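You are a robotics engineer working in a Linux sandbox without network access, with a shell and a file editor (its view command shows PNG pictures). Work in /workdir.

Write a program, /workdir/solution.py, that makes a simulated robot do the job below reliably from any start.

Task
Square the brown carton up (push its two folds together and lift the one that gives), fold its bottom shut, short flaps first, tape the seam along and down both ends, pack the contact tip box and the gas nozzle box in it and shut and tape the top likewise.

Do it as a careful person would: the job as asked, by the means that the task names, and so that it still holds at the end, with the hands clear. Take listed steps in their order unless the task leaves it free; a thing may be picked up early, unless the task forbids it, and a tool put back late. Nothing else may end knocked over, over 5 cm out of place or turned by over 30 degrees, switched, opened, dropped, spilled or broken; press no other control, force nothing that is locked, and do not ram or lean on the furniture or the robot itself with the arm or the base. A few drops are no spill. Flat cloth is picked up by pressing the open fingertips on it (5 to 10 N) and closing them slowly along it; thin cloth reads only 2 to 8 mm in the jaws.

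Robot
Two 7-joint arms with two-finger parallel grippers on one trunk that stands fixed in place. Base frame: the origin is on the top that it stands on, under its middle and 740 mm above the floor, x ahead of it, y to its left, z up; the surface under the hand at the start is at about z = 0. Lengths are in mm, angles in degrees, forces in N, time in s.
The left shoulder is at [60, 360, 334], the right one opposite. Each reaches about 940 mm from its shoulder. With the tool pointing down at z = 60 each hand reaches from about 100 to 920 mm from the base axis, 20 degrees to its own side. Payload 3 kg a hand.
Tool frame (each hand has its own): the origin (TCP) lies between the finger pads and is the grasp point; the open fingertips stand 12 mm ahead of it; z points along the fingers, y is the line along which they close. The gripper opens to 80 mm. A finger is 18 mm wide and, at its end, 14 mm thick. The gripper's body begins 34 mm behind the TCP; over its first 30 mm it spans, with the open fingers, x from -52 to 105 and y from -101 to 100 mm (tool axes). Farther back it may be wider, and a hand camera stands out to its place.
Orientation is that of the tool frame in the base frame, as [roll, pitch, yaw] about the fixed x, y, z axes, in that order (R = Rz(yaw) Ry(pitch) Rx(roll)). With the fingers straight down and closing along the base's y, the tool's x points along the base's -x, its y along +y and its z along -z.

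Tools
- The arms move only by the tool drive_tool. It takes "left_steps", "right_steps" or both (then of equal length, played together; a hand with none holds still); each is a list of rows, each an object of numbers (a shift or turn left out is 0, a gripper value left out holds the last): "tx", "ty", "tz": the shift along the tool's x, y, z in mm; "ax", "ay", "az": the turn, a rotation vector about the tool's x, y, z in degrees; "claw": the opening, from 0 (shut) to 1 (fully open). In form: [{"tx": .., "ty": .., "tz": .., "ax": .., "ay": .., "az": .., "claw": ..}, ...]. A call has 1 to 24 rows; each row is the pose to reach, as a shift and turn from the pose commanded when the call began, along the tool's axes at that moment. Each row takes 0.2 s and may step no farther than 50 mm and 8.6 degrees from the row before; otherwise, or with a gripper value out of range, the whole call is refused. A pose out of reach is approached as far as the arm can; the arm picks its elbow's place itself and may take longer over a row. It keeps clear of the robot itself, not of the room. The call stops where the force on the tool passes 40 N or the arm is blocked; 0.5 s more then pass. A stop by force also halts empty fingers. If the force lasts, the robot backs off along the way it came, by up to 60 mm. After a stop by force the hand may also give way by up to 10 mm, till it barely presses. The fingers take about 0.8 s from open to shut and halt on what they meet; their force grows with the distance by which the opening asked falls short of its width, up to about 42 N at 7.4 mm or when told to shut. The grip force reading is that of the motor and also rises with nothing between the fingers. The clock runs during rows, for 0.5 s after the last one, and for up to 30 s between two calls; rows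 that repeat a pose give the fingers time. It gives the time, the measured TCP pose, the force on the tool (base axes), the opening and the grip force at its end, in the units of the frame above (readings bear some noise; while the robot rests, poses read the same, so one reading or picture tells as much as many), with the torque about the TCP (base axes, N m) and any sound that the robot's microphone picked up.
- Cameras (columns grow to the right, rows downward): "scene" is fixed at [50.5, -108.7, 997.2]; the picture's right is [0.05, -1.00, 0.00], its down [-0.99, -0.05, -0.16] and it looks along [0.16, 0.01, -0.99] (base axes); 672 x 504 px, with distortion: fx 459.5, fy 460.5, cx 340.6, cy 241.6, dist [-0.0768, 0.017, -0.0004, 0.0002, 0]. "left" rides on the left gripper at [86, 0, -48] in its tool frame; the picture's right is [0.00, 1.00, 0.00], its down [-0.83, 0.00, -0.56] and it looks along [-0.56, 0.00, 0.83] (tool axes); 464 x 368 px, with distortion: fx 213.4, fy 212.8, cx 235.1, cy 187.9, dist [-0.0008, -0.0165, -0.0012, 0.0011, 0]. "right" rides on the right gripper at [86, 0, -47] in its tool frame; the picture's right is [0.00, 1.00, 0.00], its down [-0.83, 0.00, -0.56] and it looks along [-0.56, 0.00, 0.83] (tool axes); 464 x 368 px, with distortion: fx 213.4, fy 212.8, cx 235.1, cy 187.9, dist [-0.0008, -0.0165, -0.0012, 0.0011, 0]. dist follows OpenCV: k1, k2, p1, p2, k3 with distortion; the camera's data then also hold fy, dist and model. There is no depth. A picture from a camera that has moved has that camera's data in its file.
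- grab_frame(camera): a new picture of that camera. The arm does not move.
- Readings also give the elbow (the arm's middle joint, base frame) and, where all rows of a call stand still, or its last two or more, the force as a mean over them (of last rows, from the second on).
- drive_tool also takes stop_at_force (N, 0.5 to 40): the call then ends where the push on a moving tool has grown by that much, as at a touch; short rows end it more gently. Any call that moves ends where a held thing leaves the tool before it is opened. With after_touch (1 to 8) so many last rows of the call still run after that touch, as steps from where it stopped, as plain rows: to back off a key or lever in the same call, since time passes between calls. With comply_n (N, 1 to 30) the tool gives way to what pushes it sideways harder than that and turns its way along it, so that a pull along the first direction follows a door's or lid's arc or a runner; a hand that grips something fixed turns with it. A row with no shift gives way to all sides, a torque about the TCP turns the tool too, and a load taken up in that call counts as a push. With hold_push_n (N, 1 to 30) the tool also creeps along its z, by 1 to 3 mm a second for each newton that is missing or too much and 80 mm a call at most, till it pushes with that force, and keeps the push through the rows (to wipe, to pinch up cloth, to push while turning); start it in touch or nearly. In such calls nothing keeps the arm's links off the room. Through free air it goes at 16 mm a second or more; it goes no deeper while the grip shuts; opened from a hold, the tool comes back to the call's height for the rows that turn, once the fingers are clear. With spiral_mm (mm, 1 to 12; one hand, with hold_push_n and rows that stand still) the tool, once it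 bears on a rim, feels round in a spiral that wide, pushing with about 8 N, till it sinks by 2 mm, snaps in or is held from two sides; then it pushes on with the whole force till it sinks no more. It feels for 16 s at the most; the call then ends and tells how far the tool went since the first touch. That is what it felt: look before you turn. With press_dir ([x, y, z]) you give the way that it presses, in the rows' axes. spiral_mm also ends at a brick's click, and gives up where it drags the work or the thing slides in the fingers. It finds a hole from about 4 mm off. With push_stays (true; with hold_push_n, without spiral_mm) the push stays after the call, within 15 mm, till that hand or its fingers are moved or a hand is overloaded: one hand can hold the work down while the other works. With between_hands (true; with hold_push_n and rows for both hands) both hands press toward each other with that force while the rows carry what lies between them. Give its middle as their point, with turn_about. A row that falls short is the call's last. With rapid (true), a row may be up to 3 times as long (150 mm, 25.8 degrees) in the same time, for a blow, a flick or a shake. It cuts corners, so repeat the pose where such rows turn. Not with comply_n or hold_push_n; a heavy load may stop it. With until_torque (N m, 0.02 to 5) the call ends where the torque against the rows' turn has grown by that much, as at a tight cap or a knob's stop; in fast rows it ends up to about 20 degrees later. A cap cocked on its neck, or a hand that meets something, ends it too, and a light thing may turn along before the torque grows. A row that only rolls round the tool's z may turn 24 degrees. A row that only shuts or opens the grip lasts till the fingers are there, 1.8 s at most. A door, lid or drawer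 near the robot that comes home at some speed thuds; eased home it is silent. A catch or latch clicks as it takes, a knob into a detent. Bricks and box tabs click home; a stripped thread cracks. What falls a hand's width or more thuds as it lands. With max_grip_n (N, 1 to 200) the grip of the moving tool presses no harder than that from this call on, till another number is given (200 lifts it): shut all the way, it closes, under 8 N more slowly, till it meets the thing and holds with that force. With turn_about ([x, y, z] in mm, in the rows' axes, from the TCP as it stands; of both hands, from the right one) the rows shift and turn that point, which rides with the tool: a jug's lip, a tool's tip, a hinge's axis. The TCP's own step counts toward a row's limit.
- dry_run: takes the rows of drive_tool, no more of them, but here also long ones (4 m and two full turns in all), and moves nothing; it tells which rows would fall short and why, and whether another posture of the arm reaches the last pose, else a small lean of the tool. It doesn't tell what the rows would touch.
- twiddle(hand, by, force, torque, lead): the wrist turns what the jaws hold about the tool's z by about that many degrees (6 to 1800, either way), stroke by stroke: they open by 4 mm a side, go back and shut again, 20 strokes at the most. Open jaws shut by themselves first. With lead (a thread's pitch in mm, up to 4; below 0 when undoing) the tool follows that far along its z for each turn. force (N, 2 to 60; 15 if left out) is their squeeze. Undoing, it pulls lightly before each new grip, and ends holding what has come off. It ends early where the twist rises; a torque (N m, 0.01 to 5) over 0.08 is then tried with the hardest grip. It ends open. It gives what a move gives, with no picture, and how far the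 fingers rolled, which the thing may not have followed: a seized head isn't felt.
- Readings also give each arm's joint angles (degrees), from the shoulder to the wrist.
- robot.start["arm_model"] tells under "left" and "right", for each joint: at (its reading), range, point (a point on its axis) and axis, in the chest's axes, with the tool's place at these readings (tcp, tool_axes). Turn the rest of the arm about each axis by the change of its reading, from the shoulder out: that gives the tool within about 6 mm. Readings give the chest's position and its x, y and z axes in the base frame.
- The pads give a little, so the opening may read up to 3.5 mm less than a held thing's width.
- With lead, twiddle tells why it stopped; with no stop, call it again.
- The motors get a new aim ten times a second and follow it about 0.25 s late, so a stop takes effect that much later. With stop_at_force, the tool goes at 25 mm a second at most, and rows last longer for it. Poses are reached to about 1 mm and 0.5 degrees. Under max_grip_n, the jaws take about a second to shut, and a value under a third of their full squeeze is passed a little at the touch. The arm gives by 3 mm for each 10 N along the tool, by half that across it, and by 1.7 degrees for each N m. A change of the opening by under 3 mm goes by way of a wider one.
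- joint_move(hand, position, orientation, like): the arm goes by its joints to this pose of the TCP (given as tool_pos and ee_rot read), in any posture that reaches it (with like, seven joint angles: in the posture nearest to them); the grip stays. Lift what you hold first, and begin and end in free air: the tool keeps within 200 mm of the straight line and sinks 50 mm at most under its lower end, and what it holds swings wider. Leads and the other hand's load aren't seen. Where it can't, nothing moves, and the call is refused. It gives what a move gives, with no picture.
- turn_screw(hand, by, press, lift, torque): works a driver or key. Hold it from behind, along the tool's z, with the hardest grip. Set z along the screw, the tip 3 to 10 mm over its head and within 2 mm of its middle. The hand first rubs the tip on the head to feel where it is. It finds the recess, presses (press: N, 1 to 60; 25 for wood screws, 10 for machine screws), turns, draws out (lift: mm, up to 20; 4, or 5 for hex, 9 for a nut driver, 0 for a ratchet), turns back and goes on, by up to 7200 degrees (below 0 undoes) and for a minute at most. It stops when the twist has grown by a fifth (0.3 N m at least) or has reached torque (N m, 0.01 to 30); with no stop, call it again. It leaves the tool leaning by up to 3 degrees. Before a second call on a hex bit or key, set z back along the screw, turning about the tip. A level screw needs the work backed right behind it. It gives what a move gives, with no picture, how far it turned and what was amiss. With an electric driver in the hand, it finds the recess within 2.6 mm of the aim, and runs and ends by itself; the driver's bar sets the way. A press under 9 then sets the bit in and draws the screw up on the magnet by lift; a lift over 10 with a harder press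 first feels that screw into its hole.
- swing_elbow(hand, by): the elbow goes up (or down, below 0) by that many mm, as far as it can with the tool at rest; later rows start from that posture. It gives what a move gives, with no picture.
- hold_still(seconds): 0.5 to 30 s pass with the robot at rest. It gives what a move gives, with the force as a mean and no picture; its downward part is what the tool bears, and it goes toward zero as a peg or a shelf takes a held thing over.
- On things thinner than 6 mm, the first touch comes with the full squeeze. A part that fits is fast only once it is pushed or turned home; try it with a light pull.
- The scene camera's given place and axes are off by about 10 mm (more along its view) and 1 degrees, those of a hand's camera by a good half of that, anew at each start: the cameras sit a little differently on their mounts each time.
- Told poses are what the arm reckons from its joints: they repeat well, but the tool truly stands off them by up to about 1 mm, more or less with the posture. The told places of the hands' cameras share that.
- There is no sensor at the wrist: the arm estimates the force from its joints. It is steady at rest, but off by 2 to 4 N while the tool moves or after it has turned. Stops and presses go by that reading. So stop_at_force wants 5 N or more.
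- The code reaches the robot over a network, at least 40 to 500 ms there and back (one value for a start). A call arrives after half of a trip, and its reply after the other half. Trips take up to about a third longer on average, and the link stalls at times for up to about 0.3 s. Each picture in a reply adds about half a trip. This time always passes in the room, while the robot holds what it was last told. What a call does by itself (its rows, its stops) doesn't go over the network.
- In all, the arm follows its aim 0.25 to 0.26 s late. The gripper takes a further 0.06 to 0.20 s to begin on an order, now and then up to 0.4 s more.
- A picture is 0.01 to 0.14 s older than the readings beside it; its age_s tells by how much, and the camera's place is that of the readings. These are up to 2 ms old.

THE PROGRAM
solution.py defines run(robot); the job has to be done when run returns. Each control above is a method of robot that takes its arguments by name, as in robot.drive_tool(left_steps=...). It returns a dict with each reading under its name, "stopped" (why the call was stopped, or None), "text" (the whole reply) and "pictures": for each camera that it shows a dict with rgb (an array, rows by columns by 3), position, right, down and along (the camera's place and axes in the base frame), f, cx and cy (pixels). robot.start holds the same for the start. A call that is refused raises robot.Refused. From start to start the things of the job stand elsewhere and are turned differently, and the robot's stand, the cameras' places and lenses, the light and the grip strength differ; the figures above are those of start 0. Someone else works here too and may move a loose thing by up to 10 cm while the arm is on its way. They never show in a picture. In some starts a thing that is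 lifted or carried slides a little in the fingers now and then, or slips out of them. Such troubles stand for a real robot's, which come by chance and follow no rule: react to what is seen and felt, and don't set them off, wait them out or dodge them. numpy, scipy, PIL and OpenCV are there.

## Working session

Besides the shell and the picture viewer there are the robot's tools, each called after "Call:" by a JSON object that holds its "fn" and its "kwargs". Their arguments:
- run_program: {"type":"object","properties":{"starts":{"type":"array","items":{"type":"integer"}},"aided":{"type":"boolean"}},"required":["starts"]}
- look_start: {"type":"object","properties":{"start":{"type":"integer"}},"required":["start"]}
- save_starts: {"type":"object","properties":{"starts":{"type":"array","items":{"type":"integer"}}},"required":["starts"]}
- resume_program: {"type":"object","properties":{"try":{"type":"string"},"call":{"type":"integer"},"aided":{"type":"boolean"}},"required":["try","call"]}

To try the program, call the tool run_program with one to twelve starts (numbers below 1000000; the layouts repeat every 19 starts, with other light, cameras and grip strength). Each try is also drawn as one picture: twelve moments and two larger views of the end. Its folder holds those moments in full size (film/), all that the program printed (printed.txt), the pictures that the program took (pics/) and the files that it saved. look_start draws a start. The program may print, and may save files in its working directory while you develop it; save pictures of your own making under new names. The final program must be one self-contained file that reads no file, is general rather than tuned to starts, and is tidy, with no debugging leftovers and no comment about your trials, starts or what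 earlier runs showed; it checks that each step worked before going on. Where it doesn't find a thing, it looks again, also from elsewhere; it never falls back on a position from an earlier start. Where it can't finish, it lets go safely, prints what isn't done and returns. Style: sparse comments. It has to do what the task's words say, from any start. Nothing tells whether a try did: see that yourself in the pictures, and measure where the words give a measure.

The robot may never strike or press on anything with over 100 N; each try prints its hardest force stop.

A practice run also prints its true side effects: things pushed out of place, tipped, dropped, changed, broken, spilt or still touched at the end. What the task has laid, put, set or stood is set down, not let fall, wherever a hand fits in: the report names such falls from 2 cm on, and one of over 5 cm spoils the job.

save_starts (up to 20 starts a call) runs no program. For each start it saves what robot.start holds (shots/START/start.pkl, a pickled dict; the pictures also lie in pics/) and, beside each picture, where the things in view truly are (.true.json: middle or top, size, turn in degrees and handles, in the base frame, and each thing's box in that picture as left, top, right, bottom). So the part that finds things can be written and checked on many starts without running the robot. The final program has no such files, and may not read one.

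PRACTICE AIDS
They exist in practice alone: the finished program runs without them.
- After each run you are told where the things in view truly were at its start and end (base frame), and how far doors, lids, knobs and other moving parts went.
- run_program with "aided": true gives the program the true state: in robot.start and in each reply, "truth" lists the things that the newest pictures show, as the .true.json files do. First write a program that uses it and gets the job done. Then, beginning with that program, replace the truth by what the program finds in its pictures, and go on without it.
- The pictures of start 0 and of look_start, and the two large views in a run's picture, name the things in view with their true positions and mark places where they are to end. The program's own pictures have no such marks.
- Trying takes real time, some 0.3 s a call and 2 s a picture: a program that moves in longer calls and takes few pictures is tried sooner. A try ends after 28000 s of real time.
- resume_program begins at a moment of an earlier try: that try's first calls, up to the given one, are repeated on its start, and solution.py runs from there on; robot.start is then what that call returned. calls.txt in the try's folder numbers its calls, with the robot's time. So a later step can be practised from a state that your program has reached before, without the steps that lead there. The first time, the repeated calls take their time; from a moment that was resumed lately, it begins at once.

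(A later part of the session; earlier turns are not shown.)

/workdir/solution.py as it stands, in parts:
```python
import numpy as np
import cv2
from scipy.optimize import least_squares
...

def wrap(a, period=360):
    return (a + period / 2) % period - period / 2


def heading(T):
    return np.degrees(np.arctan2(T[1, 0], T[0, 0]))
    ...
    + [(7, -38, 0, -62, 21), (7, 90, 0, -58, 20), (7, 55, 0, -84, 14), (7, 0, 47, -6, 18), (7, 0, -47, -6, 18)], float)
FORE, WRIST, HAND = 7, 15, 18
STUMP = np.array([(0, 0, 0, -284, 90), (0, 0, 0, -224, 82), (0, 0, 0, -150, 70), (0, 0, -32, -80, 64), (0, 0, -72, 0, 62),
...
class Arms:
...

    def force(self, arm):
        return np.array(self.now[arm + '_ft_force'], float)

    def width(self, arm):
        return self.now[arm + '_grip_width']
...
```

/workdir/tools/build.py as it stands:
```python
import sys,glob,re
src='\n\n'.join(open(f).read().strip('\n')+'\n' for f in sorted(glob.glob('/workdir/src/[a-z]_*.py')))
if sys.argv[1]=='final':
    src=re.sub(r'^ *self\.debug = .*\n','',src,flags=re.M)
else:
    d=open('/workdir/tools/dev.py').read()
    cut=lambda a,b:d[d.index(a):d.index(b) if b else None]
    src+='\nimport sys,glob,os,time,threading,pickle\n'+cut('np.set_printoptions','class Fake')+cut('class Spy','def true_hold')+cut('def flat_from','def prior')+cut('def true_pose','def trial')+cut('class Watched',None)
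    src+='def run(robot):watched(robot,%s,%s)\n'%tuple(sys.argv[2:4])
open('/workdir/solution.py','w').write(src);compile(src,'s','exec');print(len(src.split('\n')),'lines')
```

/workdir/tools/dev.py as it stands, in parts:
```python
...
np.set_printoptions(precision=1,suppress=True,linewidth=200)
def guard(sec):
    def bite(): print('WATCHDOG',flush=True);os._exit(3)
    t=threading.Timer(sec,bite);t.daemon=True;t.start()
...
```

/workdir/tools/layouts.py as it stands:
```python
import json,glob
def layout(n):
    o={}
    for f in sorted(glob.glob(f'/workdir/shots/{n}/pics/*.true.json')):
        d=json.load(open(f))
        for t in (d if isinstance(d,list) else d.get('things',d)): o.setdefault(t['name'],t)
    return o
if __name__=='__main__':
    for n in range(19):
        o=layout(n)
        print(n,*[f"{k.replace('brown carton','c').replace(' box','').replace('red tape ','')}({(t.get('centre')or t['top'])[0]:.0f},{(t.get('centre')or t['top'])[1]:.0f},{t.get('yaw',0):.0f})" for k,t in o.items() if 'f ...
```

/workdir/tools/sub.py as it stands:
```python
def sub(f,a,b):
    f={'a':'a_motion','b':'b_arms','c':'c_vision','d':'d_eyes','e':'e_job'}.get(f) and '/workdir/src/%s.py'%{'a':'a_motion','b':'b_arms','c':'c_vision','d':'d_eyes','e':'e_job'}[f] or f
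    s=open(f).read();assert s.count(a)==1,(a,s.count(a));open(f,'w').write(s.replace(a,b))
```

```bash
cd /workdir && cat src/d_eyes.py; python3 - <<'E'
import re,collections
s=open('/workdir/solution.py').read()
names=re.findall(r'^(?:def |class )(\w+)|^    def (\w+)|^([A-Z_, ]+) =',s,flags=re.M)
for t in names:
    for n in re.split(r',\s*',''.join(t).strip()):
        if len(re.findall(r'\b'+n+r'\b',s))<2:print('unused',n)
E
```

```text
# ---------------------------------------------------------------- finding things

CARTON, GUN = 'brown carton', 'red tape gun'
BOXES = ('contact tip box', 'gas nozzle box')
SIZE = {BOXES[0]: (70, 45, 28), BOXES[1]: (90, 35, 35), GUN: (307, 125, 58), CARTON: (340, 233, 13)}
GUN_PARTS = [(38, 10, 106, 106, 56), (-88, -18, 130, 24, 44), (115, -35, 80, 56, 54)]
ROLLER = (141, -50, 29)
RIM = {'bottom up': 162, 'upright': 94}
SHAPES = {BOXES[0]: [Prism('blue box', rectangle(70, 45), 0, 28, 4)], BOXES[1]: [Prism('yellow box', rectangle(90, 35), 0, 35, 4)],
          GUN: [Prism('roll', disc(54.5, 38, 10), 5, 54.4, 3), Prism('red', disc(36.4, 38, 10), 53.5, 56.4, 3),
                Prism('red', rectangle(127.5, 22, -90.7, -17.2), 14, 43, 5)]}
PAD = [(9, 44, 7.6), (9, 47, -7), (0, 37.7, 5)]
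LOOKOUTS = [[(380, 230, 430, -10, 20), (400, 250, 430, -10, 10)], [(460, 470, 400, 190, 5), (430, 450, 420, 180, 5)],
            [(400, 200, 400, 215, 0), (430, 220, 420, 200, 0)]]


def outline(name):
    return np.array([(x, y, 0) for x in (-1, -.5, 0, .5, 1) for y in (-1, 0, 1)]) * SIZE[name] / 2


def shear(axis, by):
    T = np.eye(4)
    T[0, axis] = np.radians(by)
    return tr(-74 * T[0, 2]) @ T


class Eyes(Arms):
    def __init__(self, robot):
        super().__init__(robot)
        self.at, self.stance, self.flaps, self.bottom, self.skew = {}, 'flat', np.zeros(4), 0, 0
        self.views = []
        self.mounts = np.zeros((len(CAMERAS), 6))
        self.knowledge = np.diag(1 / np.square([6, 6, 10, .7, .7, .7] + [3.5, 3.5, 7, .45, .45, .45] * 2))

    def note(self, name, pose):
        size = SIZE[name]
        if name == CARTON and self.stance != 'flat':
            size = (208, 233, 148) if self.stance == 'lying' else (208, 148, RIM[self.stance] + 71 * cos(self.flaps.min()))
        self.at[name] = pose
        parts = GUN_PARTS if name == GUN else [(0, 0, *size)]
        self.things[name] = [(pose @ tr(x, y, size[2] / 2), np.array(size) / 2) for x, y, *size in parts]

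    def obstacles(self, but):
        """Points on the bench that belong to something else."""
        ring = np.c_[disc(1, n=18), np.zeros(18)]
        points = [ring * 52] + [shoulder(a) * [1, 1, 0] + ring * 85 for a in ARMS] + [self.clutter]
        return np.vstack(points + [carry(self.at[n], outline(n)) for n in self.things if n != but])

    def on_bench(self, p, margin):
        return p[0] < self.edge - margin

    def body(self):
        """Spheres that cover the robot as it stands."""
        found = [np.c_[np.linspace(a, b, n), np.full(n, r)] for (a, b, r), n in zip(POSTS, (2, 4, 30, 2, 2))]
        for arm in ARMS:
            half = self.width(arm) / 2
            fingers = [(7, 0, s * (half + y), z, r) for s in (1, -1) for y, z, r in ((7, 3, 13), (11, -11, 14), (17, -26, 16))]
            found.append(np.column_stack(balls(arm, self.joints(arm), table=np.vstack([BALLS[:-2], STUMP, fingers]))))
        found = np.vstack(found)
        return found[:, :3], found[:, 3]

    def look(self, *cameras):
        self.views = []
        for camera in cameras:
            picture = self.robot.grab_frame(camera=camera)['pictures'][camera]
            self.views.append(View(camera, picture, self.mounts[CAMERAS.index(camera)], *self.body()))
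        return self.views

    def sight_pads(self, arm, views):
        """Corrects a hand camera's mount by where its pictures show the tips and sides of the open finger pads."""
        views, k = [v for v in views if v.camera == arm], CAMERAS.index(arm)
        light = np.log(np.max([(v.rgb[..., 1] + 8) / np.median(v.rgb[..., 1] + 8) for v in views], 0))
        soft, view, seen = cv2.GaussianBlur(light, (0, 0), 7), views[-1], []
        marks = carry(self.pose(arm), [np.array(PAD) * (1, s, 1) for s in (1, -1)])
        for (u, v), s in zip(view.project(marks)[0].mean(1).astype(int), (1, -1)):
            v, u = np.add(np.unravel_index(soft[v - 30:v + 50, u - 45:u + 45].argmin(), (80, 90)), (v - 30, u - 45))
            blobs = cv2.connectedComponents(cv2.morphologyEx(np.uint8(light < soft[v, u] + .38), cv2.MORPH_OPEN, np.ones((4, 4), np.uint8)))[1]
            rows, columns = np.nonzero(blobs == blobs[v, u])
            if not 900 < len(rows) < 3400:
                return
            seen += [np.percentile(rows, 2), *np.percentile(columns, (50 + 49 * s, 50 - 49 * s))]
        def miss(change):
            mount = self.mounts[k] + change[6 * k:6 * k + 6]
            return view.pixels(carry(inv(view.told @ tr(mount[:3]) @ rot(mount[3:])), marks))[:, (0, 1, 2), (1, 0, 0)].ravel() - seen
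        root = np.linalg.cholesky(self.knowledge).T
        found = least_squares(lambda c: np.r_[2 * np.arcsinh(miss(c) / 2.5), root @ c], np.zeros(len(root)), max_nfev=30)
        self.debug = miss(found.x)
        self.mounts += found.x.reshape(-1, 6)
        self.knowledge = found.jac.T @ found.jac

    def shape(self, name):
        """A thing's parts; of a carton with bent flaps only the walls count, and the room above them is left open."""
        if name != CARTON:
            return SHAPES[name]
        if self.stance == 'flat':
            return [Prism('flat', rectangle(336, 233), 1, 12)]
        if self.stance == 'lying':
            return [Prism('card', rectangle(208, 233), 0, 148)]
        plan, rim = rectangle(208, 148), RIM[self.stance]
        if self.flaps.max() == 0:
            return [Prism('card', plan, 0, rim + 70)]
        return [Prism('card', plan, 0, rim - 4), Prism('card', plan, rim - 4, rim + 80, 1e3)]

    def rough(self, name, chart, near):
        """Where a thing stands on the chart, to a few millimetres."""
        parts = [p for p in self.shape(name) if len(p.points)]
        terms = [(chart.evidence(p.kind, p.low, p.high), p.plan, .5) for p in parts]
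        bonus = 0 if near is None else -np.linalg.norm(chart.cells - near[:2, 3], axis=2) / 2000
        if name in BOXES:
            for kind, blur, enough in ((parts[0].kind[:-4], 5, .1), ('ground', 14, .35)):
                share = cv2.GaussianBlur(chart.evidence(kind, 15, 15, -1), (0, 0), blur) / 2 + .5
                bonus = bonus + ramp(share, 0, enough) - 1
        yaws = range(0, 360, 6) if name == GUN else range(0, 180, 6 if name in BOXES else 3)
        if name == CARTON and self.stance != 'flat':
            yaws = heading(near) + np.arange(-45, 46, 3)
        return chart.match(terms, yaws, bonus)

    def refine(self, name, views, pose, learn):
        """Fits a thing to the pictures: its pose, its skew, and how well it fits."""
        boxy = name == CARTON and self.stance != 'flat'
        frame = lambda x: pose @ place(*x[:3]) @ shear(1 + (self.stance == 'lying'), x[3])
        x, share, count, change, knowledge = fit(views, self.shape(name), frame, (40, 40, 20, 6 if boxy else .01), self.knowledge)
        if learn and share > .6 and count > 60:
            self.mounts += change.reshape(-1, 6)
            self.knowledge = knowledge
        return pose @ place(*x[:3]), x[3], share * min(1, count / 20)

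    def slot_side(self, views, pose):
        """The flat carton's frame, turned so that the slots in its upper layer lie toward -x."""
        dark = np.zeros(2)
        points = np.array([[(s * 30 + x, y, 12) for x in np.arange(-16, 17, 2.)] for s in (-1, 1) for y in (-104, -88, -72, -56, 56, 72, 88, 104)])
        for view in views:
            u, _, seen = view.project(carry(pose, points))
            level = np.log(sample(view.rgb, u).sum(2) + 10)
            whole = seen.all(1) & (sample(view.kinds['flat'], u).mean(1) > .6)
            dark += ((np.median(level, 1) - level[:, 4:-4].min(1)) * whole).reshape(2, -1).sum(1)
        return pose @ rz(180 * (dark[1] > dark[0]))

    def find(self, name, views, chart=None):
        """Notes where these pictures show a thing; False if they do not."""
        near = self.at.get(name)
        if chart is None:
            reach = 130 + max(SIZE[name]) / 2
            chart = Chart(views, near[:2, 3] - reach, near[:2, 3] + reach)
        pose, score = self.rough(name, chart, near)
        found = [self.refine(name, views, T, False) for T in ([pose] if near is None else [pose, near] if score > .3 else [near])]
        pose, _, share = max(found, key=lambda f: f[2] + .1 * (near is not None and all(np.less(gap(near, f[0]), (10, 5)))))
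        self.debug = score, share
        if share < .5:
            return False
        if name == CARTON:
            pose, self.skew, _ = self.refine(name, views, pose, True)
        if near is not None and name != GUN and gap(near, pose)[1] > 90:
            pose = pose @ rz(180)
        if name == CARTON and self.stance == 'flat' and near is None:
            pose = self.slot_side(views, pose)
        self.note(name, pose)
        return True

    def spot(self, name, *cameras):
        return self.find(name, self.look(*cameras))

    def flap_angles(self):
        """For each flap, the least angle at which no picture shows the background through it."""
        angles = np.zeros(4)
        spots = np.stack(np.meshgrid(np.linspace(-1, 1, 13), (45, 55, 65), np.arange(0, 66, 5)), -1).reshape(-1, 14, 3)
        across, inward, up = spots[..., 0], spots[..., 1] * sin(spots[..., 2]), spots[..., 1] * cos(spots[..., 2])
        for k, (turn, out, half, foot) in enumerate(((0, 100, 62, -4), (180, 100, 62, -4), (90, 70, 94, 0), (-90, 70, 94, 0))):
            T = self.at[CARTON] @ shear(1, self.skew) @ rz(turn) @ tr(0, 0, RIM[self.stance] + foot)
            through = 0
            for view in self.views:
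                u, _, seen = view.project(carry(T, np.dstack([out - inward, across * half, up])))
                card = cv2.morphologyEx(view.kinds['card'], cv2.MORPH_CLOSE, np.ones((9, 9), np.uint8))
                through = np.maximum(through, (seen & (sample(cv2.dilate(card, np.ones((4, 4), np.uint8)), u) < .3)).sum(0))
            angles[k] = 5 * np.r_[through < 3, True].argmax()
        return angles

    def tape_runs(self, stance):
        """How far the tape runs unbroken from the middle of the seam toward and down each end."""
        s, y = np.meshgrid(np.arange(-170, 171, 2.), (-52, -9, 9, 52))
        wall = np.abs(s) > 104
        points, normals = np.dstack([s.clip(-104, 104), y, 3 + wall * (104 - np.abs(s))]), np.dstack([np.sign(s) * wall, 0 * s, ~wall])
        F, taped = self.at[CARTON] @ tr(0, 0, RIM[stance]), np.abs(np.abs(s[1:3]) - 104) < 7
        for view in self.views:
            u, far, seen = view.project(carry(F, points))
            seen &= ((carry(inv(F), view.pose()[:3, 3]) - points) * normals).sum(2) > .15 * far
            warmth = sample(view.kinds['warmth'], u)
            if seen[::3].any():
                taped |= seen[1:3] & (warmth[1:3] > np.median(warmth[::3][seen[::3]]) + 9)
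        taped = taped.all(0)
        return np.array([2 * np.cumprod(taped[85::way]).sum() - 104 for way in (1, -1)])

    def in_carton(self, name, views):
        """Whether these pictures show a box's colour on the carton's floor."""
        floor = np.stack(np.meshgrid(np.arange(-90, 91, 3.), np.arange(-60, 61, 3.), 25), -1).reshape(41, -1, 3)
        count = 0
        for view in views:
            u, _, seen = view.project(carry(self.at[CARTON], floor))
            count = max(count, (seen & (sample(view.kinds[SHAPES[name][0].kind[:-4]], u) > .6)).sum())
        self.debug = count
        return count > 12

    def spot_hold(self, arm, name, hold):
        """The hold as it is now, from how the hand's camera sees the gun's roll or handle; None if it does not."""
        if name != GUN:
            return hold
        views, found, part = self.look(arm), [], SHAPES[GUN][0 if hold[0, 0] > 0 else 2]
        for x, z, droop, loose in [(0, 0, 0, .01)] + [(x, z, d, 5) for x in (0, 14, -12) for z in (0, -12) for d in (0, 15, -10)]:
            slip = lambda v: about(hold, tr(x + v[0], v[3], z + v[1]) @ ry(droop + v[2]))
            values, share = fit(views, [part], lambda v: self.pose(arm) @ inv(hold) @ slip(v), (20, loose, 20, 1), None,
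                                (40, 25, 15, 9, 6, 4, 4))[:2]
            found.append((share - loose / 50, inv(slip(values * (1, 1, 1, 0))) @ hold))
            if found[-1][0] > .65:
                break
        share, now = max(found, key=lambda f: f[0])
        moved = np.abs(carry(hold @ inv(now), ROLLER) - ROLLER)
        self.debug = share
        return None if share < .45 else hold if moved[0] < 3 and moved[2] < 7 else now

    def lookout(self, k):
        for arm in ARMS:
            side = SIDE[arm]
            self.perform(lambda x, y, z, yaw, tilt: [{arm: down([x, y * side, z], yaw * side, tilt), 'claw': 80}], LOOKOUTS[k], 6)
        return self.look(*CAMERAS)

    def chart_bench(self, chart):
        """Notes the bench's edges, the walls behind them, the leaflet's stand and what else lies about."""
        free = chart.evidence('bench', 0, 0)
        xs, ys = chart.cells[:, 0, 0], chart.cells[0, :, 1]
        deep = xs[(free[:, np.abs(ys) < 600] > .5).mean(1) > .2]
        self.edge = deep.max()
        wide = ys[(free[(xs > 0) & (xs < self.edge)] > 0).mean(0) > .25]
        self.bounds = np.array([[-350 if deep.min() > -150 else -280, wide.min()], [self.edge if self.edge > 600 else 800, wide.max()]])
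        beyond = self.edge + 420 if self.edge < 600 else -550
        for y in self.bounds[:, 1]:
            if abs(y) < 830:
                self.room[f'wall fittings {y}'] = (tr(beyond, y, 300), np.array([300, 150, 400]))
        if deep.min() < -150:
            self.room['back of the bench'] = (tr(-305, 0, 130), np.array([200, 900, 130]))
        if self.edge > 600:
            terms = [(chart.evidence('paper', 0, 0), rectangle(130, 420, -29), .8),
                     (chart.evidence('paper', 200, 200) / 3, rectangle(40, 420, 52), 0),
                     (chart.evidence('card', 100, 100, -1) + 1, rectangle(130, 380, -20), 0)]
            vacant = to_box(np.dstack([chart.cells, 0 * free]), self.at[CARTON], np.array(SIZE[CARTON]) / 2) > 100
            stand, score = chart.match(terms, range(-32, 33, 3), vacant * (xs[:, None] > 150) - 1.)
            if score > .25:
                self.room['leaflet'] = (stand @ tr(0, 0, 128) @ ry(36), np.array([8, 215, 160]))
        clear = sum(seen * sample(v.kinds['bench'], u) for v in chart.views for u, _, seen in [v.project(chart.layer(0))]) > .7
        taken = cv2.morphologyEx(np.uint8(~clear), cv2.MORPH_OPEN, np.ones((4, 4), np.uint8)) > 0
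        points = np.c_[chart.cells[::3, ::3][taken[::3, ::3]], np.zeros(taken[::3, ::3].sum())]
        keep = (points[:, 0] > 0) & (points[:, 0] < self.edge - 20) & (np.abs(points[:, 1]) < 650)
        keep &= np.min([np.linalg.norm(points[:, :2] - (x, y), axis=1) - r for x, y, r in ((0, 0, 80), (40, 360, 120), (40, -360, 120))], 0) > 0
        for name in self.things:
            keep &= to_box(points, self.at[name], np.array(SIZE[name]) / 2) > 25
        self.clutter = points[keep]

    def survey(self):
        """Looks the bench over from high up and notes all that is on it."""
        self.room['unseen'] = (tr(500, 0, 130), np.array([330, 900, 130]))
        views = [v for k in range(len(LOOKOUTS)) for v in self.lookout(k) if v.camera != 'scene' or k == 1]
        for arm in ARMS:
            self.sight_pads(arm, views)
        chart = Chart(views, (-460, -860), (800, 860))
        for name in (CARTON, GUN, *BOXES):
            if not self.find(name, views, chart):
                self.search(name)
        self.chart_bench(chart)
        del self.room['unseen']

    def search(self, name, needed=True):
        """Looks for a thing all over the bench, from here and from the lookouts."""
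        for k in (None, 2, 0, 1):
            views = self.look(*CAMERAS) if k is None else self.lookout(k)
            if self.find(name, views, Chart(views, (-200, -760), (self.edge + 40, 760))):
                return True
        if needed:
            raise Trouble(f'cannot see the {name}')

    def view_script(self, arm, turn, far):
        T = self.at[CARTON]
        high = {'flat': 230, 'lying': 300, 'bottom up': 340, 'upright': 290}[self.stance]
        return [{arm: tr(T[:3, 3]) @ rz(SIDE[arm] * turn) @ down([far, 0, high], 180, -10), 'claw': 80}]

    def suppose(self, stance, pose):
        if stance != self.stance:
            self.stance, self.flaps = stance, np.full(4, 90. * (stance == 'bottom up' and self.stance == 'upright'))
        self.note(CARTON, pose)

    def watch(self, *guesses):
        """Looks at the carton from both sides; of several guesses at its stance and pose, keeps the first that fits."""
        guesses = guesses or [(self.stance, self.at[CARTON])]
        self.suppose(*guesses[0])
        for arm in sorted(ARMS, key=lambda a: np.linalg.norm(self.aim[a][:2, 3] - self.at[CARTON][:2, 3])):
            self.perform(self.view_script, [(arm, turn, far) for turn, far in ((60, 220), (45, 220), (75, 200), (45, 280))], 6)
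        views = self.look(*CAMERAS)
        for guess in guesses:
            self.suppose(*guess)
            if self.find(CARTON, views):
                return
        self.suppose(*guesses[0])
        self.search(CARTON)
unused wrap
unused FORE
unused force
unused run
```

```bash
cd /workdir && python3 - <<'E'
exec(open('/workdir/tools/sub.py').read())
sub('a','''def wrap(a, period=360):
    return (a + period / 2) % period - period / 2


''','')
sub('a','FORE, WRIST, HAND = 7, 15, 18','WRIST, HAND = 15, 18')
sub('a','import numpy as np\n','"""Squares a flat carton, folds and tapes its bottom, packs two boxes in it, and folds and tapes its top."""\nimport numpy as np\n')
sub('b','''    def force(self, arm):
        return np.array(self.now[arm + '_ft_force'], float)

''','')
d=open('tools/dev.py').read()
d=d.replace('def guard(sec):',"def wrap(a,period=360):return (a+period/2)%period-period/2\nFORE=7\nArms.force=lambda s,arm:np.array(s.now[arm+'_ft_force'],float)\ndef guard(sec):",1)
open('tools/dev.py','w').write(d)
E
head -12 tools/dev.py | cut -c1-160; python3 tools/build.py final && cp solution.py final_B.py && cat > tools/names.py <<'E'
import builtins,symtable,re
src=open('/workdir/solution.py').read()
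st=symtable.symtable(src,'s','exec')
top={s.get_name() for s in st.get_symbols() if s.is_assigned() or s.is_imported() or s.is_namespace()}
def walk(t):
    for s in t.get_symbols():
        if s.is_global() and s.is_referenced() and s.get_name() not in top and not hasattr(builtins,s.get_name()):print('missing',t.get_name(),s.get_name())
    for c in t.get_children():walk(c)
walk(st)
have=set(re.findall(r'def (\w+)',src))|set(re.findall(r'self\.(\w+)(?=[^=\n(]* = )',src))
print('attrs',set(re.findall(r'self\.(\w+)',src))-have, 'debug' in src)
E
python3 tools/names.py; nproc
```

```text
"""dev harness: loads src/*.py into one namespace, adds logging and truth"""
import sys,glob,os,time,threading,pickle
for _f in sorted(glob.glob('/workdir/src/[a-z]_*.py')): exec(compile(open(_f).read(),_f,'exec'))
np.set_printoptions(precision=1,suppress=True,linewidth=200)
def wrap(a,period=360):return (a+period/2)%period-period/2
FORE=7
Arms.force=lambda s,arm:np.array(s.now[arm+'_ft_force'],float)
def guard(sec):
    def bite(): print('WATCHDOG',flush=True);os._exit(3)
    t=threading.Timer(sec,bite);t.daemon=True;t.start()
def log(s,arms,tag=''):
    r=s.now
1630 lines
attrs set() False
2
```

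Call:
{"fn": "run_program", "kwargs": {"starts": [60,80,100,123,143,163,185,205,225,246,249,272], "aided": false}}

```text
start 60: the program ran to its end; ended at 821 s after 513 calls; force stops 0; side effects: none; picture: runs/050_start60/film.png
truly, at the start (base frame, mm): brown carton middle [200.0, 170.0, 2.0], turned 64.0 degrees; contact tip box middle [307.0, -217.0, 14.0], turned 133.0 degrees; brown carton inside top [236.0, 153.0, 74.0], turned 64.0 degrees; gas nozzle box middle [134.0, -209.0, 18.0], turned -84.0 degrees; brown carton right bottom flap middle [344.0, 290.0, 4.0], turned to -0.0 degrees (shut 90.0, open 0.0); brown carton back bottom flap middle [334.0, 261.0, 11.0], turned to 0.0 degrees (shut 90.0, open 0.0); brown carton back wall middle [261.0, 296.0, 11.0], turned to 178.0 degrees (shut 90.0, open 0.0); red tape gun middle [245.0, 492.0, 29.0], turned 174.0 degrees
truly, at the end (base frame, mm): brown carton middle [213.0, 132.0, 47.0], turned 91.0 degrees; brown carton right top flap middle [284.0, 200.0, 89.0], turned to 89.9 degrees (shut 90.0, open 0.0)
truly, parts that move: brown carton right bottom flap turns from 90 (shut) to 0 (open) degrees: -0 at the start, -0 to 107 on the way, 89.8 at the end; brown carton back bottom flap turns from 90 (shut) to 0 (open) degrees: 0 at the start, -0.5 to 90.3 on the way, 90 at the end; brown carton back wall turns from 90 (shut) to 0 (open) degrees: 178 at the start, 46.3 to 178 on the way, 90.2 at the end; brown carton front bottom flap turns from 90 (shut) to 0 (open) degrees: 0 at the start, -1.4 to 90.3 on the way, 90 at the end; brown carton left bottom flap turns from 90 (shut) to 0 (open) degrees: 0 at the start, 0 to 105.1 on the way, 89.8 at the end; brown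 carton left wall turns from 90 (shut) to 0 (open) degrees: 2 at the start, 2 to 133.7 on the way, 89.8 at the end; brown carton back top flap turns from 90 (shut) to 0 (open) degrees: 0 at the start, 0 to 90.3 on the way, 90.2 at the end; brown carton front top flap turns from 90 (shut) to 0 (open) degrees: 0 at the start, -0.3 to 90.3 on the way, 90.3 at the end
The carton is squared, packed, and taped at the bottom and the top.

start 80: the program ran to its end; ended at 855 s after 528 calls; force stops 0; side effects: none; picture: runs/050_start80/film.png
truly, at the start (base frame, mm): brown carton middle [121.0, 173.0, 2.0], turned 62.0 degrees; contact tip box middle [37.0, -188.0, 14.0], turned -147.0 degrees; brown carton inside top [156.0, 154.0, 74.0], turned 62.0 degrees; gas nozzle box middle [270.0, -17.0, 18.0], turned -16.0 degrees
truly, at the end (base frame, mm): brown carton middle [205.0, 126.0, 47.0], turned 91.0 degrees
truly, parts that move: brown carton back bottom flap turns from 90 (shut) to 0 (open) degrees: 0 at the start, -0.4 to 90.3 on the way, 89.8 at the end; brown carton right bottom flap turns from 90 (shut) to 0 (open) degrees: -0 at the start, -0 to 106.8 on the way, 89.8 at the end; brown carton back wall turns from 90 (shut) to 0 (open) degrees: 178 at the start, 46.4 to 178 on the way, 90.2 at the end; brown carton front bottom flap turns from 90 (shut) to 0 (open) degrees: 0 at the start, -1.2 to 90.3 on the way, 89.6 at the end; brown carton left bottom flap turns from 90 (shut) to 0 (open) degrees: 0 at the start, 0 to 105.3 on the way, 89.8 at the end; brown carton back top flap turns from 90 (shut) to 0 (open) degrees: 0 at the start, 0 to 90.3 on the way, 90.2 at the end; brown carton left wall turns from 90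 (shut) to 0 (open) degrees: 2 at the start, 2 to 133.6 on the way, 89.8 at the end; brown carton front top flap turns from 90 (shut) to 0 (open) degrees: 0 at the start, -0.4 to 90.3 on the way, 90.3 at the end
The carton is squared, packed, and taped at the bottom and the top.

start 100: the program ran to its end; ended at 1070 s after 604 calls; force stops 0; side effects: none; picture: runs/050_start100/film.png
truly, at the start (base frame, mm): brown carton middle [318.0, 220.0, 2.0], turned 111.0 degrees; contact tip box middle [371.0, -206.0, 14.0], turned 156.0 degrees; brown carton inside top [355.0, 235.0, 74.0], turned 111.0 degrees; gas nozzle box middle [309.0, 28.0, 18.0], turned -4.0 degrees; brown carton back bottom flap middle [342.0, 380.0, 11.0], turned to 0.0 degrees (shut 90.0, open 0.0); red tape gun middle [284.0, 554.0, 29.0], turned 176.0 degrees; brown carton back wall middle [267.0, 351.0, 11.0], turned to 178.0 degrees (shut 90.0, open 0.0); brown carton front bottom flap middle [394.0, 250.0, 2.0], turned to 0.0 degrees (shut 90.0, open 0.0); brown carton left bottom flap middle [401.0, 221.0, 8.0], turned to 0.0 degrees (shut 90.0, open 0.0); brown carton back top flap middle [191.0, 321.0, 11.0], turned to 0.0 degrees (shut 90.0, open 0.0); brown carton left wall middle [329.0, 192.0, 8.0], turned to 2.0 degrees (shut 90.0, open 0.0)
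truly, at the end (base frame, mm): brown carton middle [216.0, 128.0, 47.0], turned 91.0 degrees; brown carton right top flap middle [287.0, 196.0, 89.0], turned to 89.9 degrees (shut 90.0, open 0.0)
truly, parts that move: brown carton back bottom flap turns from 90 (shut) to 0 (open) degrees: 0 at the start, -0.8 to 90.3 on the way, 89.9 at the end; brown carton back wall turns from 90 (shut) to 0 (open) degrees: 178 at the start, 46.4 to 178 on the way, 90.2 at the end; brown carton front bottom flap turns from 90 (shut) to 0 (open) degrees: 0 at the start, -1.8 to 90.3 on the way, 89.4 at the end; brown carton left bottom flap turns from 90 (shut) to 0 (open) degrees: 0 at the start, 0 to 104.8 on the way, 89.6 at the end; brown carton back top flap turns from 90 (shut) to 0 (open) degrees: 0 at the start, 0 to 90.3 on the way, 90.2 at the end; brown carton left wall turns from 90 (shut) to 0 (open) degrees: 2 at the start, 2 to 133.6 on the way, 89.8 at the end; brown carton left top flap turns from 90 (shut) to 0 (open) degrees: 0 at the start, 0 to 104.3 on the way, 89.9 at the end; brown carton front top flap turns from 90 (shut) to 0 (open) degrees: 0 at the start, -0.3 to 90.3 on the way, 90.3 at the end
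The carton is squared, packed, and taped at the bottom and the top.

start 123: the program ran to its end; ended at 899 s after 494 calls; force stops 0; side effects: none; picture: runs/050_start123/film.png
truly, at the start (base frame, mm): brown carton middle [265.0, 150.0, 2.0], turned 90.0 degrees; contact tip box middle [382.0, -134.0, 14.0], turned -35.0 degrees; brown carton inside top [305.0, 150.0, 74.0], turned 90.0 degrees; gas nozzle box middle [102.0, -154.0, 18.0], turned -19.0 degrees; brown carton back bottom flap middle [346.0, 290.0, 11.0], turned to 0.0 degrees (shut 90.0, open 0.0); brown carton right bottom flap middle [342.0, 320.0, 4.0], turned to -0.0 degrees (shut 90.0, open 0.0); brown carton front bottom flap middle [346.0, 150.0, 2.0], turned to 0.0 degrees (shut 90.0, open 0.0); brown carton left bottom flap middle [342.0, 120.0, 8.0], turned to 0.0 degrees (shut 90.0, open 0.0); brown carton back wall middle [265.0, 290.0, 11.0], turned to 178.0 degrees (shut 90.0, open 0.0); brown carton left wall middle [265.0, 120.0, 8.0], turned to 2.0 degrees (shut 90.0, open 0.0); brown carton back top flap middle [184.0, 290.0, 11.0], turned to 0.0 degrees (shut 90.0, open 0.0); red tape gun middle [245.0, 475.0, 29.0], turned 180.0 degrees
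truly, at the end (base frame, mm): brown carton middle [212.0, 131.0, 47.0], turned 90.0 degrees; brown carton right top flap middle [283.0, 198.0, 89.0], turned to 89.9 degrees (shut 90.0, open 0.0)
truly, parts that move: brown carton back bottom flap turns from 90 (shut) to 0 (open) degrees: 0 at the start, -0.7 to 90.3 on the way, 89.8 at the end; brown carton right bottom flap turns from 90 (shut) to 0 (open) degrees: -0 at the start, -0 to 106.9 on the way, 89.8 at the end; brown carton front bottom flap turns from 90 (shut) to 0 (open) degrees: 0 at the start, -1.8 to 90.3 on the way, 89.2 at the end; brown carton left bottom flap turns from 90 (shut) to 0 (open) degrees: 0 at the start, 0 to 105 on the way, 89.8 at the end; brown carton back wall turns from 90 (shut) to 0 (open) degrees: 178 at the start, 46.5 to 178 on the way, 90.2 at the end; brown carton left wall turns from 90 (shut) to 0 (open) degrees: 2 at the start, 2 to 133.5 on the way, 89.8 at the end; brown carton back top flap turns from 90 (shut) to 0 (open) degrees: 0 at the start, 0 to 90.3 on the way, 90.2 at the end; brown carton front top flap turns from 90 (shut) to 0 (open) degrees: 0 at the start, -0.2 to 90.3 on the way, 90.3 at the end
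The carton is squared, packed, and taped at the bottom and the top.

start 143: the program ran to its end; ended at 1116 s after 656 calls; force stops 0; side effects: none; picture: runs/050_start143/film.png
truly, at the start (base frame, mm): brown carton middle [265.0, 150.0, 2.0], turned 90.0 degrees; contact tip box middle [321.0, -71.0, 14.0], turned 16.0 degrees; brown carton inside top [305.0, 150.0, 74.0], turned 90.0 degrees; gas nozzle box middle [297.0, -202.0, 18.0], turned -71.0 degrees; brown carton back bottom flap middle [346.0, 290.0, 11.0], turned to 0.0 degrees (shut 90.0, open 0.0); brown carton front bottom flap middle [346.0, 150.0, 2.0], turned to 0.0 degrees (shut 90.0, open 0.0); brown carton back wall middle [265.0, 290.0, 11.0], turned to 178.0 degrees (shut 90.0, open 0.0); brown carton left bottom flap middle [342.0, 120.0, 8.0], turned to 0.0 degrees (shut 90.0, open 0.0); red tape gun middle [245.0, 475.0, 29.0], turned 180.0 degrees; brown carton left wall middle [265.0, 120.0, 8.0], turned to 2.0 degrees (shut 90.0, open 0.0); brown carton back top flap middle [184.0, 290.0, 11.0], turned to 0.0 degrees (shut 90.0, open 0.0)
truly, at the end (base frame, mm): brown carton middle [216.0, 127.0, 47.0], turned 92.0 degrees; brown carton right top flap middle [285.0, 196.0, 89.0], turned to 89.9 degrees (shut 90.0, open 0.0)
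truly, parts that move: brown carton back bottom flap turns from 90 (shut) to 0 (open) degrees: 0 at the start, -0.3 to 90.3 on the way, 89.8 at the end; brown carton front bottom flap turns from 90 (shut) to 0 (open) degrees: 0 at the start, -1.6 to 90.3 on the way, 89.8 at the end; brown carton back wall turns from 90 (shut) to 0 (open) degrees: 178 at the start, 46.3 to 178 on the way, 90.2 at the end; brown carton left bottom flap turns from 90 (shut) to 0 (open) degrees: 0 at the start, 0 to 105.4 on the way, 89.6 at the end; brown carton left wall turns from 90 (shut) to 0 (open) degrees: 2 at the start, 2 to 133.7 on the way, 89.8 at the end; brown carton back top flap turns from 90 (shut) to 0 (open) degrees: 0 at the start, 0 to 90.3 on the way, 90.2 at the end; brown carton front top flap turns from 90 (shut) to 0 (open) degrees: 0 at the start, -0.7 to 90.3 on the way, 90.3 at the end; brown carton left top flap turns from 90 (shut) to 0 (open) degrees: 0 at the start, 0 to 105.2 on the way, 89.9 at the end
The carton is squared, packed, and taped at the bottom and the top.

start 163: the program ran to its end; ended at 694 s after 394 calls; force stops 0; side effects: tape gun on the floor; picture: runs/050_start163/film.png
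truly, at the start (base frame, mm): contact tip box middle [373.0, -3.0, 14.0], turned 147.0 degrees; brown carton inside top [351.0, 164.0, 74.0], turned 74.0 degrees; gas nozzle box middle [274.0, -155.0, 18.0], turned -123.0 degrees; brown carton right bottom flap middle [433.0, 317.0, 4.0], turned to -0.0 degrees (shut 90.0, open 0.0); brown carton back bottom flap middle [429.0, 287.0, 11.0], turned to 0.0 degrees (shut 90.0, open 0.0); brown carton right wall middle [359.0, 339.0, 4.0], turned to 2.0 degrees (shut 90.0, open 0.0); brown carton back wall middle [350.0, 309.0, 11.0], turned to 178.0 degrees (shut 90.0, open 0.0); red tape gun middle [258.0, 488.0, 29.0], turned -178.0 degrees; brown carton back top flap middle [272.0, 331.0, 11.0], turned to 0.0 degrees (shut 90.0, open 0.0); brown carton front bottom flap middle [391.0, 153.0, 2.0], turned to 0.0 degrees (shut 90.0, open 0.0); brown carton left bottom flap middle [379.0, 125.0, 8.0], turned to 0.0 degrees (shut 90.0, open 0.0); brown carton left wall middle [304.0, 146.0, 8.0], turned to 2.0 degrees (shut 90.0, open 0.0); brown carton front top flap middle [234.0, 197.0, 2.0], turned to 0.0 degrees (shut 90.0, open 0.0)
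truly, at the end (base frame, mm): brown carton middle [359.0, 131.0, 117.0], turned 90.0 degrees; contact tip box middle [121.0, -120.0, 14.0], turned 90.0 degrees; brown carton inside top [287.0, 131.0, 156.0], turned 90.0 degrees; gas nozzle box middle [96.0, 121.0, 18.0], turned 90.0 degrees; brown carton front bottom flap middle [333.0, 131.0, 187.0], turned to 45.0 degrees (shut 90.0, open 0.0); brown carton right bottom flap middle [286.0, 198.0, 160.0], turned to 86.6 degrees (shut 90.0, open 0.0); brown carton right wall middle [286.0, 233.0, 117.0], turned to 89.5 degrees (shut 90.0, open 0.0)
truly, parts that move: brown carton right bottom flap turns from 90 (shut) to 0 (open) degrees: -0 at the start, -0 to 106 on the way, 86.6 at the end; brown carton back bottom flap turns from 90 (shut) to 0 (open) degrees: 0 at the start, -1.3 to 89.9 on the way, 45.6 at the end; brown carton right wall turns from 90 (shut) to 0 (open) degrees: 2 at the start, 2 to 133.1 on the way, 89.5 at the end; brown carton back wall turns from 90 (shut) to 0 (open) degrees: 178 at the start, 46.9 to 178 on the way, 90.5 at the end; brown carton back top flap turns from 90 (shut) to 0 (open) degrees: 0 at the start, 0 to 2.6 on the way, 0.6 at the end; brown carton front bottom flap turns from 90 (shut) to 0 (open) degrees: 0 at the start, -1.2 to 90.3 on the way, 45 at the end; brown carton left bottom flap turns from 90 (shut) to 0 (open) degrees: 0 at the start, 0 to 106.1 on the way, 86.6 at the end; brown carton left wall turns from 90 (shut) to 0 (open) degrees: 2 at the start, 2 to 133.1 on the way, 89.5 at the end
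Stopped: cannot see the red tape gun. Not done: tape the bottom, stand it upright, pack the boxes, fold the top, tape the top, put the tape gun back.

start 185: the program ran to its end; ended at 942 s after 592 calls; force stops 0; side effects: none; picture: runs/050_start185/film.png
truly, at the start (base frame, mm): brown carton middle [265.0, 150.0, 2.0], turned 90.0 degrees; contact tip box middle [320.0, -85.0, 14.0], turned -31.0 degrees; brown carton inside top [305.0, 150.0, 74.0], turned 90.0 degrees; gas nozzle box middle [245.0, -174.0, 18.0], turned 23.0 degrees; brown carton back bottom flap middle [346.0, 290.0, 11.0], turned to 0.0 degrees (shut 90.0, open 0.0); brown carton right bottom flap middle [343.0, 320.0, 4.0], turned to -0.0 degrees (shut 90.0, open 0.0); brown carton left bottom flap middle [342.0, 120.0, 8.0], turned to 0.0 degrees (shut 90.0, open 0.0); brown carton front bottom flap middle [346.0, 150.0, 2.0], turned to 0.0 degrees (shut 90.0, open 0.0); brown carton back wall middle [265.0, 290.0, 11.0], turned to 178.0 degrees (shut 90.0, open 0.0); brown carton left wall middle [265.0, 120.0, 8.0], turned to 2.0 degrees (shut 90.0, open 0.0)
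truly, at the end (base frame, mm): brown carton middle [217.0, 131.0, 48.0], turned 90.0 degrees; brown carton right top flap middle [288.0, 198.0, 89.0], turned to 89.9 degrees (shut 90.0, open 0.0)
truly, parts that move: brown carton back bottom flap turns from 90 (shut) to 0 (open) degrees: 0 at the start, -0.8 to 90.3 on the way, 89.8 at the end; brown carton right bottom flap turns from 90 (shut) to 0 (open) degrees: -0 at the start, -0 to 106.6 on the way, 89.8 at the end; brown carton left bottom flap turns from 90 (shut) to 0 (open) degrees: 0 at the start, 0 to 104.9 on the way, 89.8 at the end; brown carton front bottom flap turns from 90 (shut) to 0 (open) degrees: 0 at the start, -1.5 to 90.4 on the way, 89.2 at the end; brown carton back wall turns from 90 (shut) to 0 (open) degrees: 178 at the start, 47.1 to 178 on the way, 90.2 at the end; brown carton left wall turns from 90 (shut) to 0 (open) degrees: 2 at the start, 2 to 132.9 on the way, 89.8 at the end; brown carton back top flap turns from 90 (shut) to 0 (open) degrees: 0 at the start, 0 to 90.4 on the way, 90.2 at the end; brown carton front top flap turns from 90 (shut) to 0 (open) degrees: 0 at the start, -0.3 to 90.3 on the way, 90.3 at the end
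The carton is squared, packed, and taped at the bottom and the top.

start 205: the program ran to its end; ended at 1075 s after 539 calls; force stops 0; side effects: none; picture: runs/050_start205/film.png
truly, at the start (base frame, mm): contact tip box middle [378.0, -6.0, 14.0], turned -32.0 degrees; brown carton inside top [274.0, 189.0, 74.0], turned 117.0 degrees; gas nozzle box middle [153.0, -47.0, 18.0], turned 148.0 degrees; brown carton back bottom flap middle [248.0, 333.0, 11.0], turned to 0.0 degrees (shut 90.0, open 0.0); red tape gun middle [235.0, 488.0, 29.0], turned 178.0 degrees; brown carton front bottom flap middle [311.0, 208.0, 2.0], turned to 0.0 degrees (shut 90.0, open 0.0); brown carton left bottom flap middle [321.0, 180.0, 8.0], turned to 0.0 degrees (shut 90.0, open 0.0); brown carton back wall middle [175.0, 296.0, 11.0], turned to 178.0 degrees (shut 90.0, open 0.0); brown carton left wall middle [252.0, 145.0, 8.0], turned to 2.0 degrees (shut 90.0, open 0.0)
truly, at the end (base frame, mm): brown carton middle [215.0, 130.0, 47.0], turned 91.0 degrees; brown carton right top flap middle [286.0, 197.0, 89.0], turned to 89.9 degrees (shut 90.0, open 0.0)
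truly, parts that move: brown carton back bottom flap turns from 90 (shut) to 0 (open) degrees: 0 at the start, -0.1 to 90.3 on the way, 89.9 at the end; brown carton front bottom flap turns from 90 (shut) to 0 (open) degrees: 0 at the start, -0.9 to 90.3 on the way, 90 at the end; brown carton left bottom flap turns from 90 (shut) to 0 (open) degrees: 0 at the start, 0 to 105.6 on the way, 89.6 at the end; brown carton back wall turns from 90 (shut) to 0 (open) degrees: 178 at the start, 47.1 to 178 on the way, 90.2 at the end; brown carton left wall turns from 90 (shut) to 0 (open) degrees: 2 at the start, 2 to 132.9 on the way, 89.8 at the end; brown carton left top flap turns from 90 (shut) to 0 (open) degrees: 0 at the start, 0 to 104.8 on the way, 89.9 at the end; brown carton front top flap turns from 90 (shut) to 0 (open) degrees: 0 at the start, -0.6 to 90.3 on the way, 90.3 at the end; brown carton back top flap turns from 90 (shut) to 0 (open) degrees: 0 at the start, -0.1 to 90.3 on the way, 90.2 at the end
The carton is squared, packed, and taped at the bottom and the top.

start 225: the program ran to its end; ended at 990 s after 591 calls; force stops 0; side effects: none; picture: runs/050_start225/film.png
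truly, at the start (base frame, mm): brown carton middle [163.0, -166.0, 2.0], turned -85.0 degrees; contact tip box middle [147.0, 63.0, 14.0], turned -116.0 degrees; gas nozzle box middle [271.0, 117.0, 18.0], turned -178.0 degrees; leaflet middle [555.0, -249.0, 128.0], turned -86.0 degrees; drive roller box middle [695.0, 300.0, 16.0], turned -90.0 degrees; red tape gun middle [125.0, -587.0, 29.0], turned -10.0 degrees; brown carton right top flap middle [255.0, -329.0, 4.0], turned to -0.0 degrees (shut 90.0, open 0.0); brown carton back top flap middle [256.0, -298.0, 11.0], turned to 0.0 degrees (shut 90.0, open 0.0); brown carton back wall middle [175.0, -305.0, 11.0], turned to 178.0 degrees (shut 90.0, open 0.0)
truly, at the end (base frame, mm): leaflet middle [567.0, -247.0, 128.0], turned -87.0 degrees; drive roller box middle [695.0, 300.0, 16.0], turned -90.0 degrees; brown carton left top flap middle [286.0, 199.0, 89.0], turned to 89.9 degrees (shut 90.0, open 0.0)
truly, parts that move: brown carton right top flap turns from 90 (shut) to 0 (open) degrees: -0 at the start, -0 to 104.5 on the way, 89.9 at the end; brown carton back top flap turns from 90 (shut) to 0 (open) degrees: 0 at the start, -0.4 to 90.3 on the way, 90.3 at the end; brown carton back wall turns from 90 (shut) to 0 (open) degrees: 178 at the start, 46.4 to 178 on the way, 90.2 at the end; brown carton front top flap turns from 90 (shut) to 0 (open) degrees: 0 at the start, 0 to 90.3 on the way, 90.3 at the end; brown carton left top flap turns from 90 (shut) to 0 (open) degrees: 0 at the start, 0 to 106.7 on the way, 89.9 at the end; brown carton left wall turns from 90 (shut) to 0 (open) degrees: 2 at the start, 2 to 133.6 on the way, 89.8 at the end; brown carton back bottom flap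 turns from 90 (shut) to 0 (open) degrees: 0 at the start, -1.2 to 90.3 on the way, 90 at the end; brown carton front bottom flap turns from 90 (shut) to 0 (open) degrees: 0 at the start, -0.6 to 90.3 on the way, 90 at the end
The carton is squared, packed, and taped at the bottom and the top.

start 246: the program ran to its end; ended at 188 s after 109 calls; force stops 0; side effects: none; picture: runs/050_start246/film.png
truly, at the start (base frame, mm): brown carton middle [242.0, 131.0, 2.0], turned 94.0 degrees; contact tip box middle [171.0, -107.0, 14.0], turned 162.0 degrees; brown carton inside top [282.0, 134.0, 74.0], turned 94.0 degrees; gas nozzle box middle [314.0, -93.0, 18.0], turned 44.0 degrees; brown carton back bottom flap middle [313.0, 277.0, 11.0], turned to 0.0 degrees (shut 90.0, open 0.0); brown carton right bottom flap middle [307.0, 307.0, 4.0], turned to -0.0 degrees (shut 90.0, open 0.0); red tape gun middle [317.0, 462.0, 29.0], turned 166.0 degrees; brown carton left bottom flap middle [322.0, 107.0, 8.0], turned to 0.0 degrees (shut 90.0, open 0.0); brown carton front bottom flap middle [323.0, 137.0, 2.0], turned to 0.0 degrees (shut 90.0, open 0.0); brown carton back wall middle [232.0, 271.0, 11.0], turned to 178.0 degrees (shut 90.0, open 0.0)
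truly, at the end (base frame, mm): brown carton middle [308.0, -74.0, 2.0], turned 104.0 degrees; contact tip box middle [120.0, -120.0, 14.0], turned 90.0 degrees; brown carton inside top [347.0, -65.0, 74.0], turned 104.0 degrees; gas nozzle box middle [417.0, -480.0, 18.0], turned 0.0 degrees; red tape gun middle [317.0, 462.0, 29.0], turned 166.0 degrees
truly, parts that move: brown carton back bottom flap turns from 90 (shut) to 0 (open) degrees: 0 at the start, 0 to 0 on the way, 0 at the end; brown carton right bottom flap turns from 90 (shut) to 0 (open) degrees: -0 at the start, -0 to -0 on the way, -0 at the end; brown carton left bottom flap turns from 90 (shut) to 0 (open) degrees: 0 at the start, 0 to 0 on the way, 0 at the end; brown carton front bottom flap turns from 90 (shut) to 0 (open) degrees: 0 at the start, 0 to 0 on the way, 0 at the end; brown carton back wall turns from 90 (shut) to 0 (open) degrees: 178 at the start, 178 to 178 on the way, 178 at the end; brown carton left wall turns from 90 (shut) to 0 (open) degrees: 2 at the start, 2 to 2 on the way, 2 at the end; brown carton back top flap turns from 90 (shut) to 0 (open) degrees: 0 at the start, 0 to 0 on the way, 0 at the end; brown carton front top flap turns from 90 (shut) to 0 (open) degrees: 0 at the start, 0 to 0.1 on the way, 0.1 at the end
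Stopped: the arms cannot follow the planned move. Not done: square the carton, stand it bottom up, fold the bottom, tape the bottom, stand it upright, pack the boxes, fold the top, tape the top, put the tape gun back.

start 249: the program ran to its end; ended at 945 s after 549 calls; force stops 0; side effects: none; picture: runs/050_start249/film.png
truly, at the start (base frame, mm): contact tip box middle [312.0, 47.0, 14.0], turned 60.0 degrees; brown carton inside top [130.0, -124.0, 74.0], turned -92.0 degrees; gas nozzle box middle [349.0, -90.0, 18.0], turned -96.0 degrees; leaflet middle [572.0, -322.0, 128.0], turned -98.0 degrees; brown carton back top flap middle [246.0, -268.0, 11.0], turned to 0.0 degrees (shut 90.0, open 0.0); drive roller box middle [695.0, 300.0, 16.0], turned -90.0 degrees; red tape gun middle [134.0, -580.0, 29.0], turned -11.0 degrees; brown carton left top flap middle [248.0, -98.0, 8.0], turned to 0.0 degrees (shut 90.0, open 0.0)
truly, at the end (base frame, mm): brown carton middle [361.0, 131.0, 47.0], turned -89.0 degrees; leaflet middle [572.0, -322.0, 128.0], turned -98.0 degrees; drive roller box middle [695.0, 300.0, 16.0], turned -90.0 degrees; brown carton left top flap middle [288.0, 196.0, 89.0], turned to 89.9 degrees (shut 90.0, open 0.0)
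truly, parts that move: brown carton back top flap turns from 90 (shut) to 0 (open) degrees: 0 at the start, -0.3 to 90.3 on the way, 90.3 at the end; brown carton left top flap turns from 90 (shut) to 0 (open) degrees: 0 at the start, 0 to 106.2 on the way, 89.9 at the end; brown carton front top flap turns from 90 (shut) to 0 (open) degrees: 0 at the start, 0 to 90.4 on the way, 90.3 at the end; brown carton back wall turns from 90 (shut) to 0 (open) degrees: 178 at the start, 46.9 to 178 on the way, 90.2 at the end; brown carton left wall turns from 90 (shut) to 0 (open) degrees: 2 at the start, 2 to 133.1 on the way, 89.8 at the end; brown carton back bottom flap turns from 90 (shut) to 0 (open) degrees: 0 at the start, -1.2 to 90.3 on the way, 89.7 at the end; brown carton front bottom flap turns from 90 (shut) to 0 (open) degrees: 0 at the start, -0.5 to 90.3 on the way, 89.9 at the end; brown carton left bottom flap turns from 90 (shut) to 0 (open) degrees: 0 at the start, 0 to 106 on the way, 89.7 at the end
The carton is squared, packed, and taped at the bottom and the top.

start 272: the program ran to its end; ended at 923 s after 565 calls; force stops 0; side effects: none; picture: runs/050_start272/film.png
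truly, at the start (base frame, mm): contact tip box middle [120.0, 59.0, 14.0], turned 112.0 degrees; brown carton inside top [172.0, -195.0, 74.0], turned -116.0 degrees; gas nozzle box middle [283.0, -13.0, 18.0], turned -110.0 degrees; leaflet middle [556.0, -264.0, 128.0], turned -79.0 degrees; brown carton back top flap middle [219.0, -373.0, 11.0], turned to 0.0 degrees (shut 90.0, open 0.0); red tape gun middle [144.0, -545.0, 29.0], turned 13.0 degrees; brown carton back wall middle [145.0, -338.0, 11.0], turned to 178.0 degrees (shut 90.0, open 0.0); brown carton front top flap middle [280.0, -248.0, 2.0], turned to 0.0 degrees (shut 90.0, open 0.0); brown carton left top flap middle [290.0, -219.0, 8.0], turned to 0.0 degrees (shut 90.0, open 0.0); brown carton back bottom flap middle [72.0, -302.0, 11.0], turned to 0.0 degrees (shut 90.0, open 0.0); brown carton left wall middle [220.0, -185.0, 8.0], turned to 2.0 degrees (shut 90.0, open 0.0)
truly, at the end (base frame, mm): brown carton middle [358.0, 135.0, 47.0], turned -89.0 degrees; leaflet middle [561.0, -263.0, 128.0], turned -79.0 degrees; drive roller box middle [695.0, 300.0, 16.0], turned -90.0 degrees; brown carton left top flap middle [285.0, 200.0, 89.0], turned to 89.9 degrees (shut 90.0, open 0.0)
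truly, parts that move: brown carton back top flap turns from 90 (shut) to 0 (open) degrees: 0 at the start, -0.7 to 90.3 on the way, 90.2 at the end; brown carton back wall turns from 90 (shut) to 0 (open) degrees: 178 at the start, 46.3 to 178 on the way, 90.4 at the end; brown carton front top flap turns from 90 (shut) to 0 (open) degrees: 0 at the start, 0 to 90.3 on the way, 90.3 at the end; brown carton left top flap turns from 90 (shut) to 0 (open) degrees: 0 at the start, 0 to 106.1 on the way, 89.9 at the end; brown carton back bottom flap turns from 90 (shut) to 0 (open) degrees: 0 at the start, -1.7 to 90.3 on the way, 89.8 at the end; brown carton left wall turns from 90 (shut) to 0 (open) degrees: 2 at the start, 2 to 133.7 on the way, 89.6 at the end; brown carton left bottom flap turns from 90 (shut) to 0 (open) degrees: 0 at the start, 0 to 106.4 on the way, 89.7 at the end; brown carton front bottom flap turns from 90 (shut) to 0 (open) degrees: 0 at the start, -0.8 to 90.3 on the way, 90 at the end
The carton is squared, packed, and taped at the bottom and the top.
```

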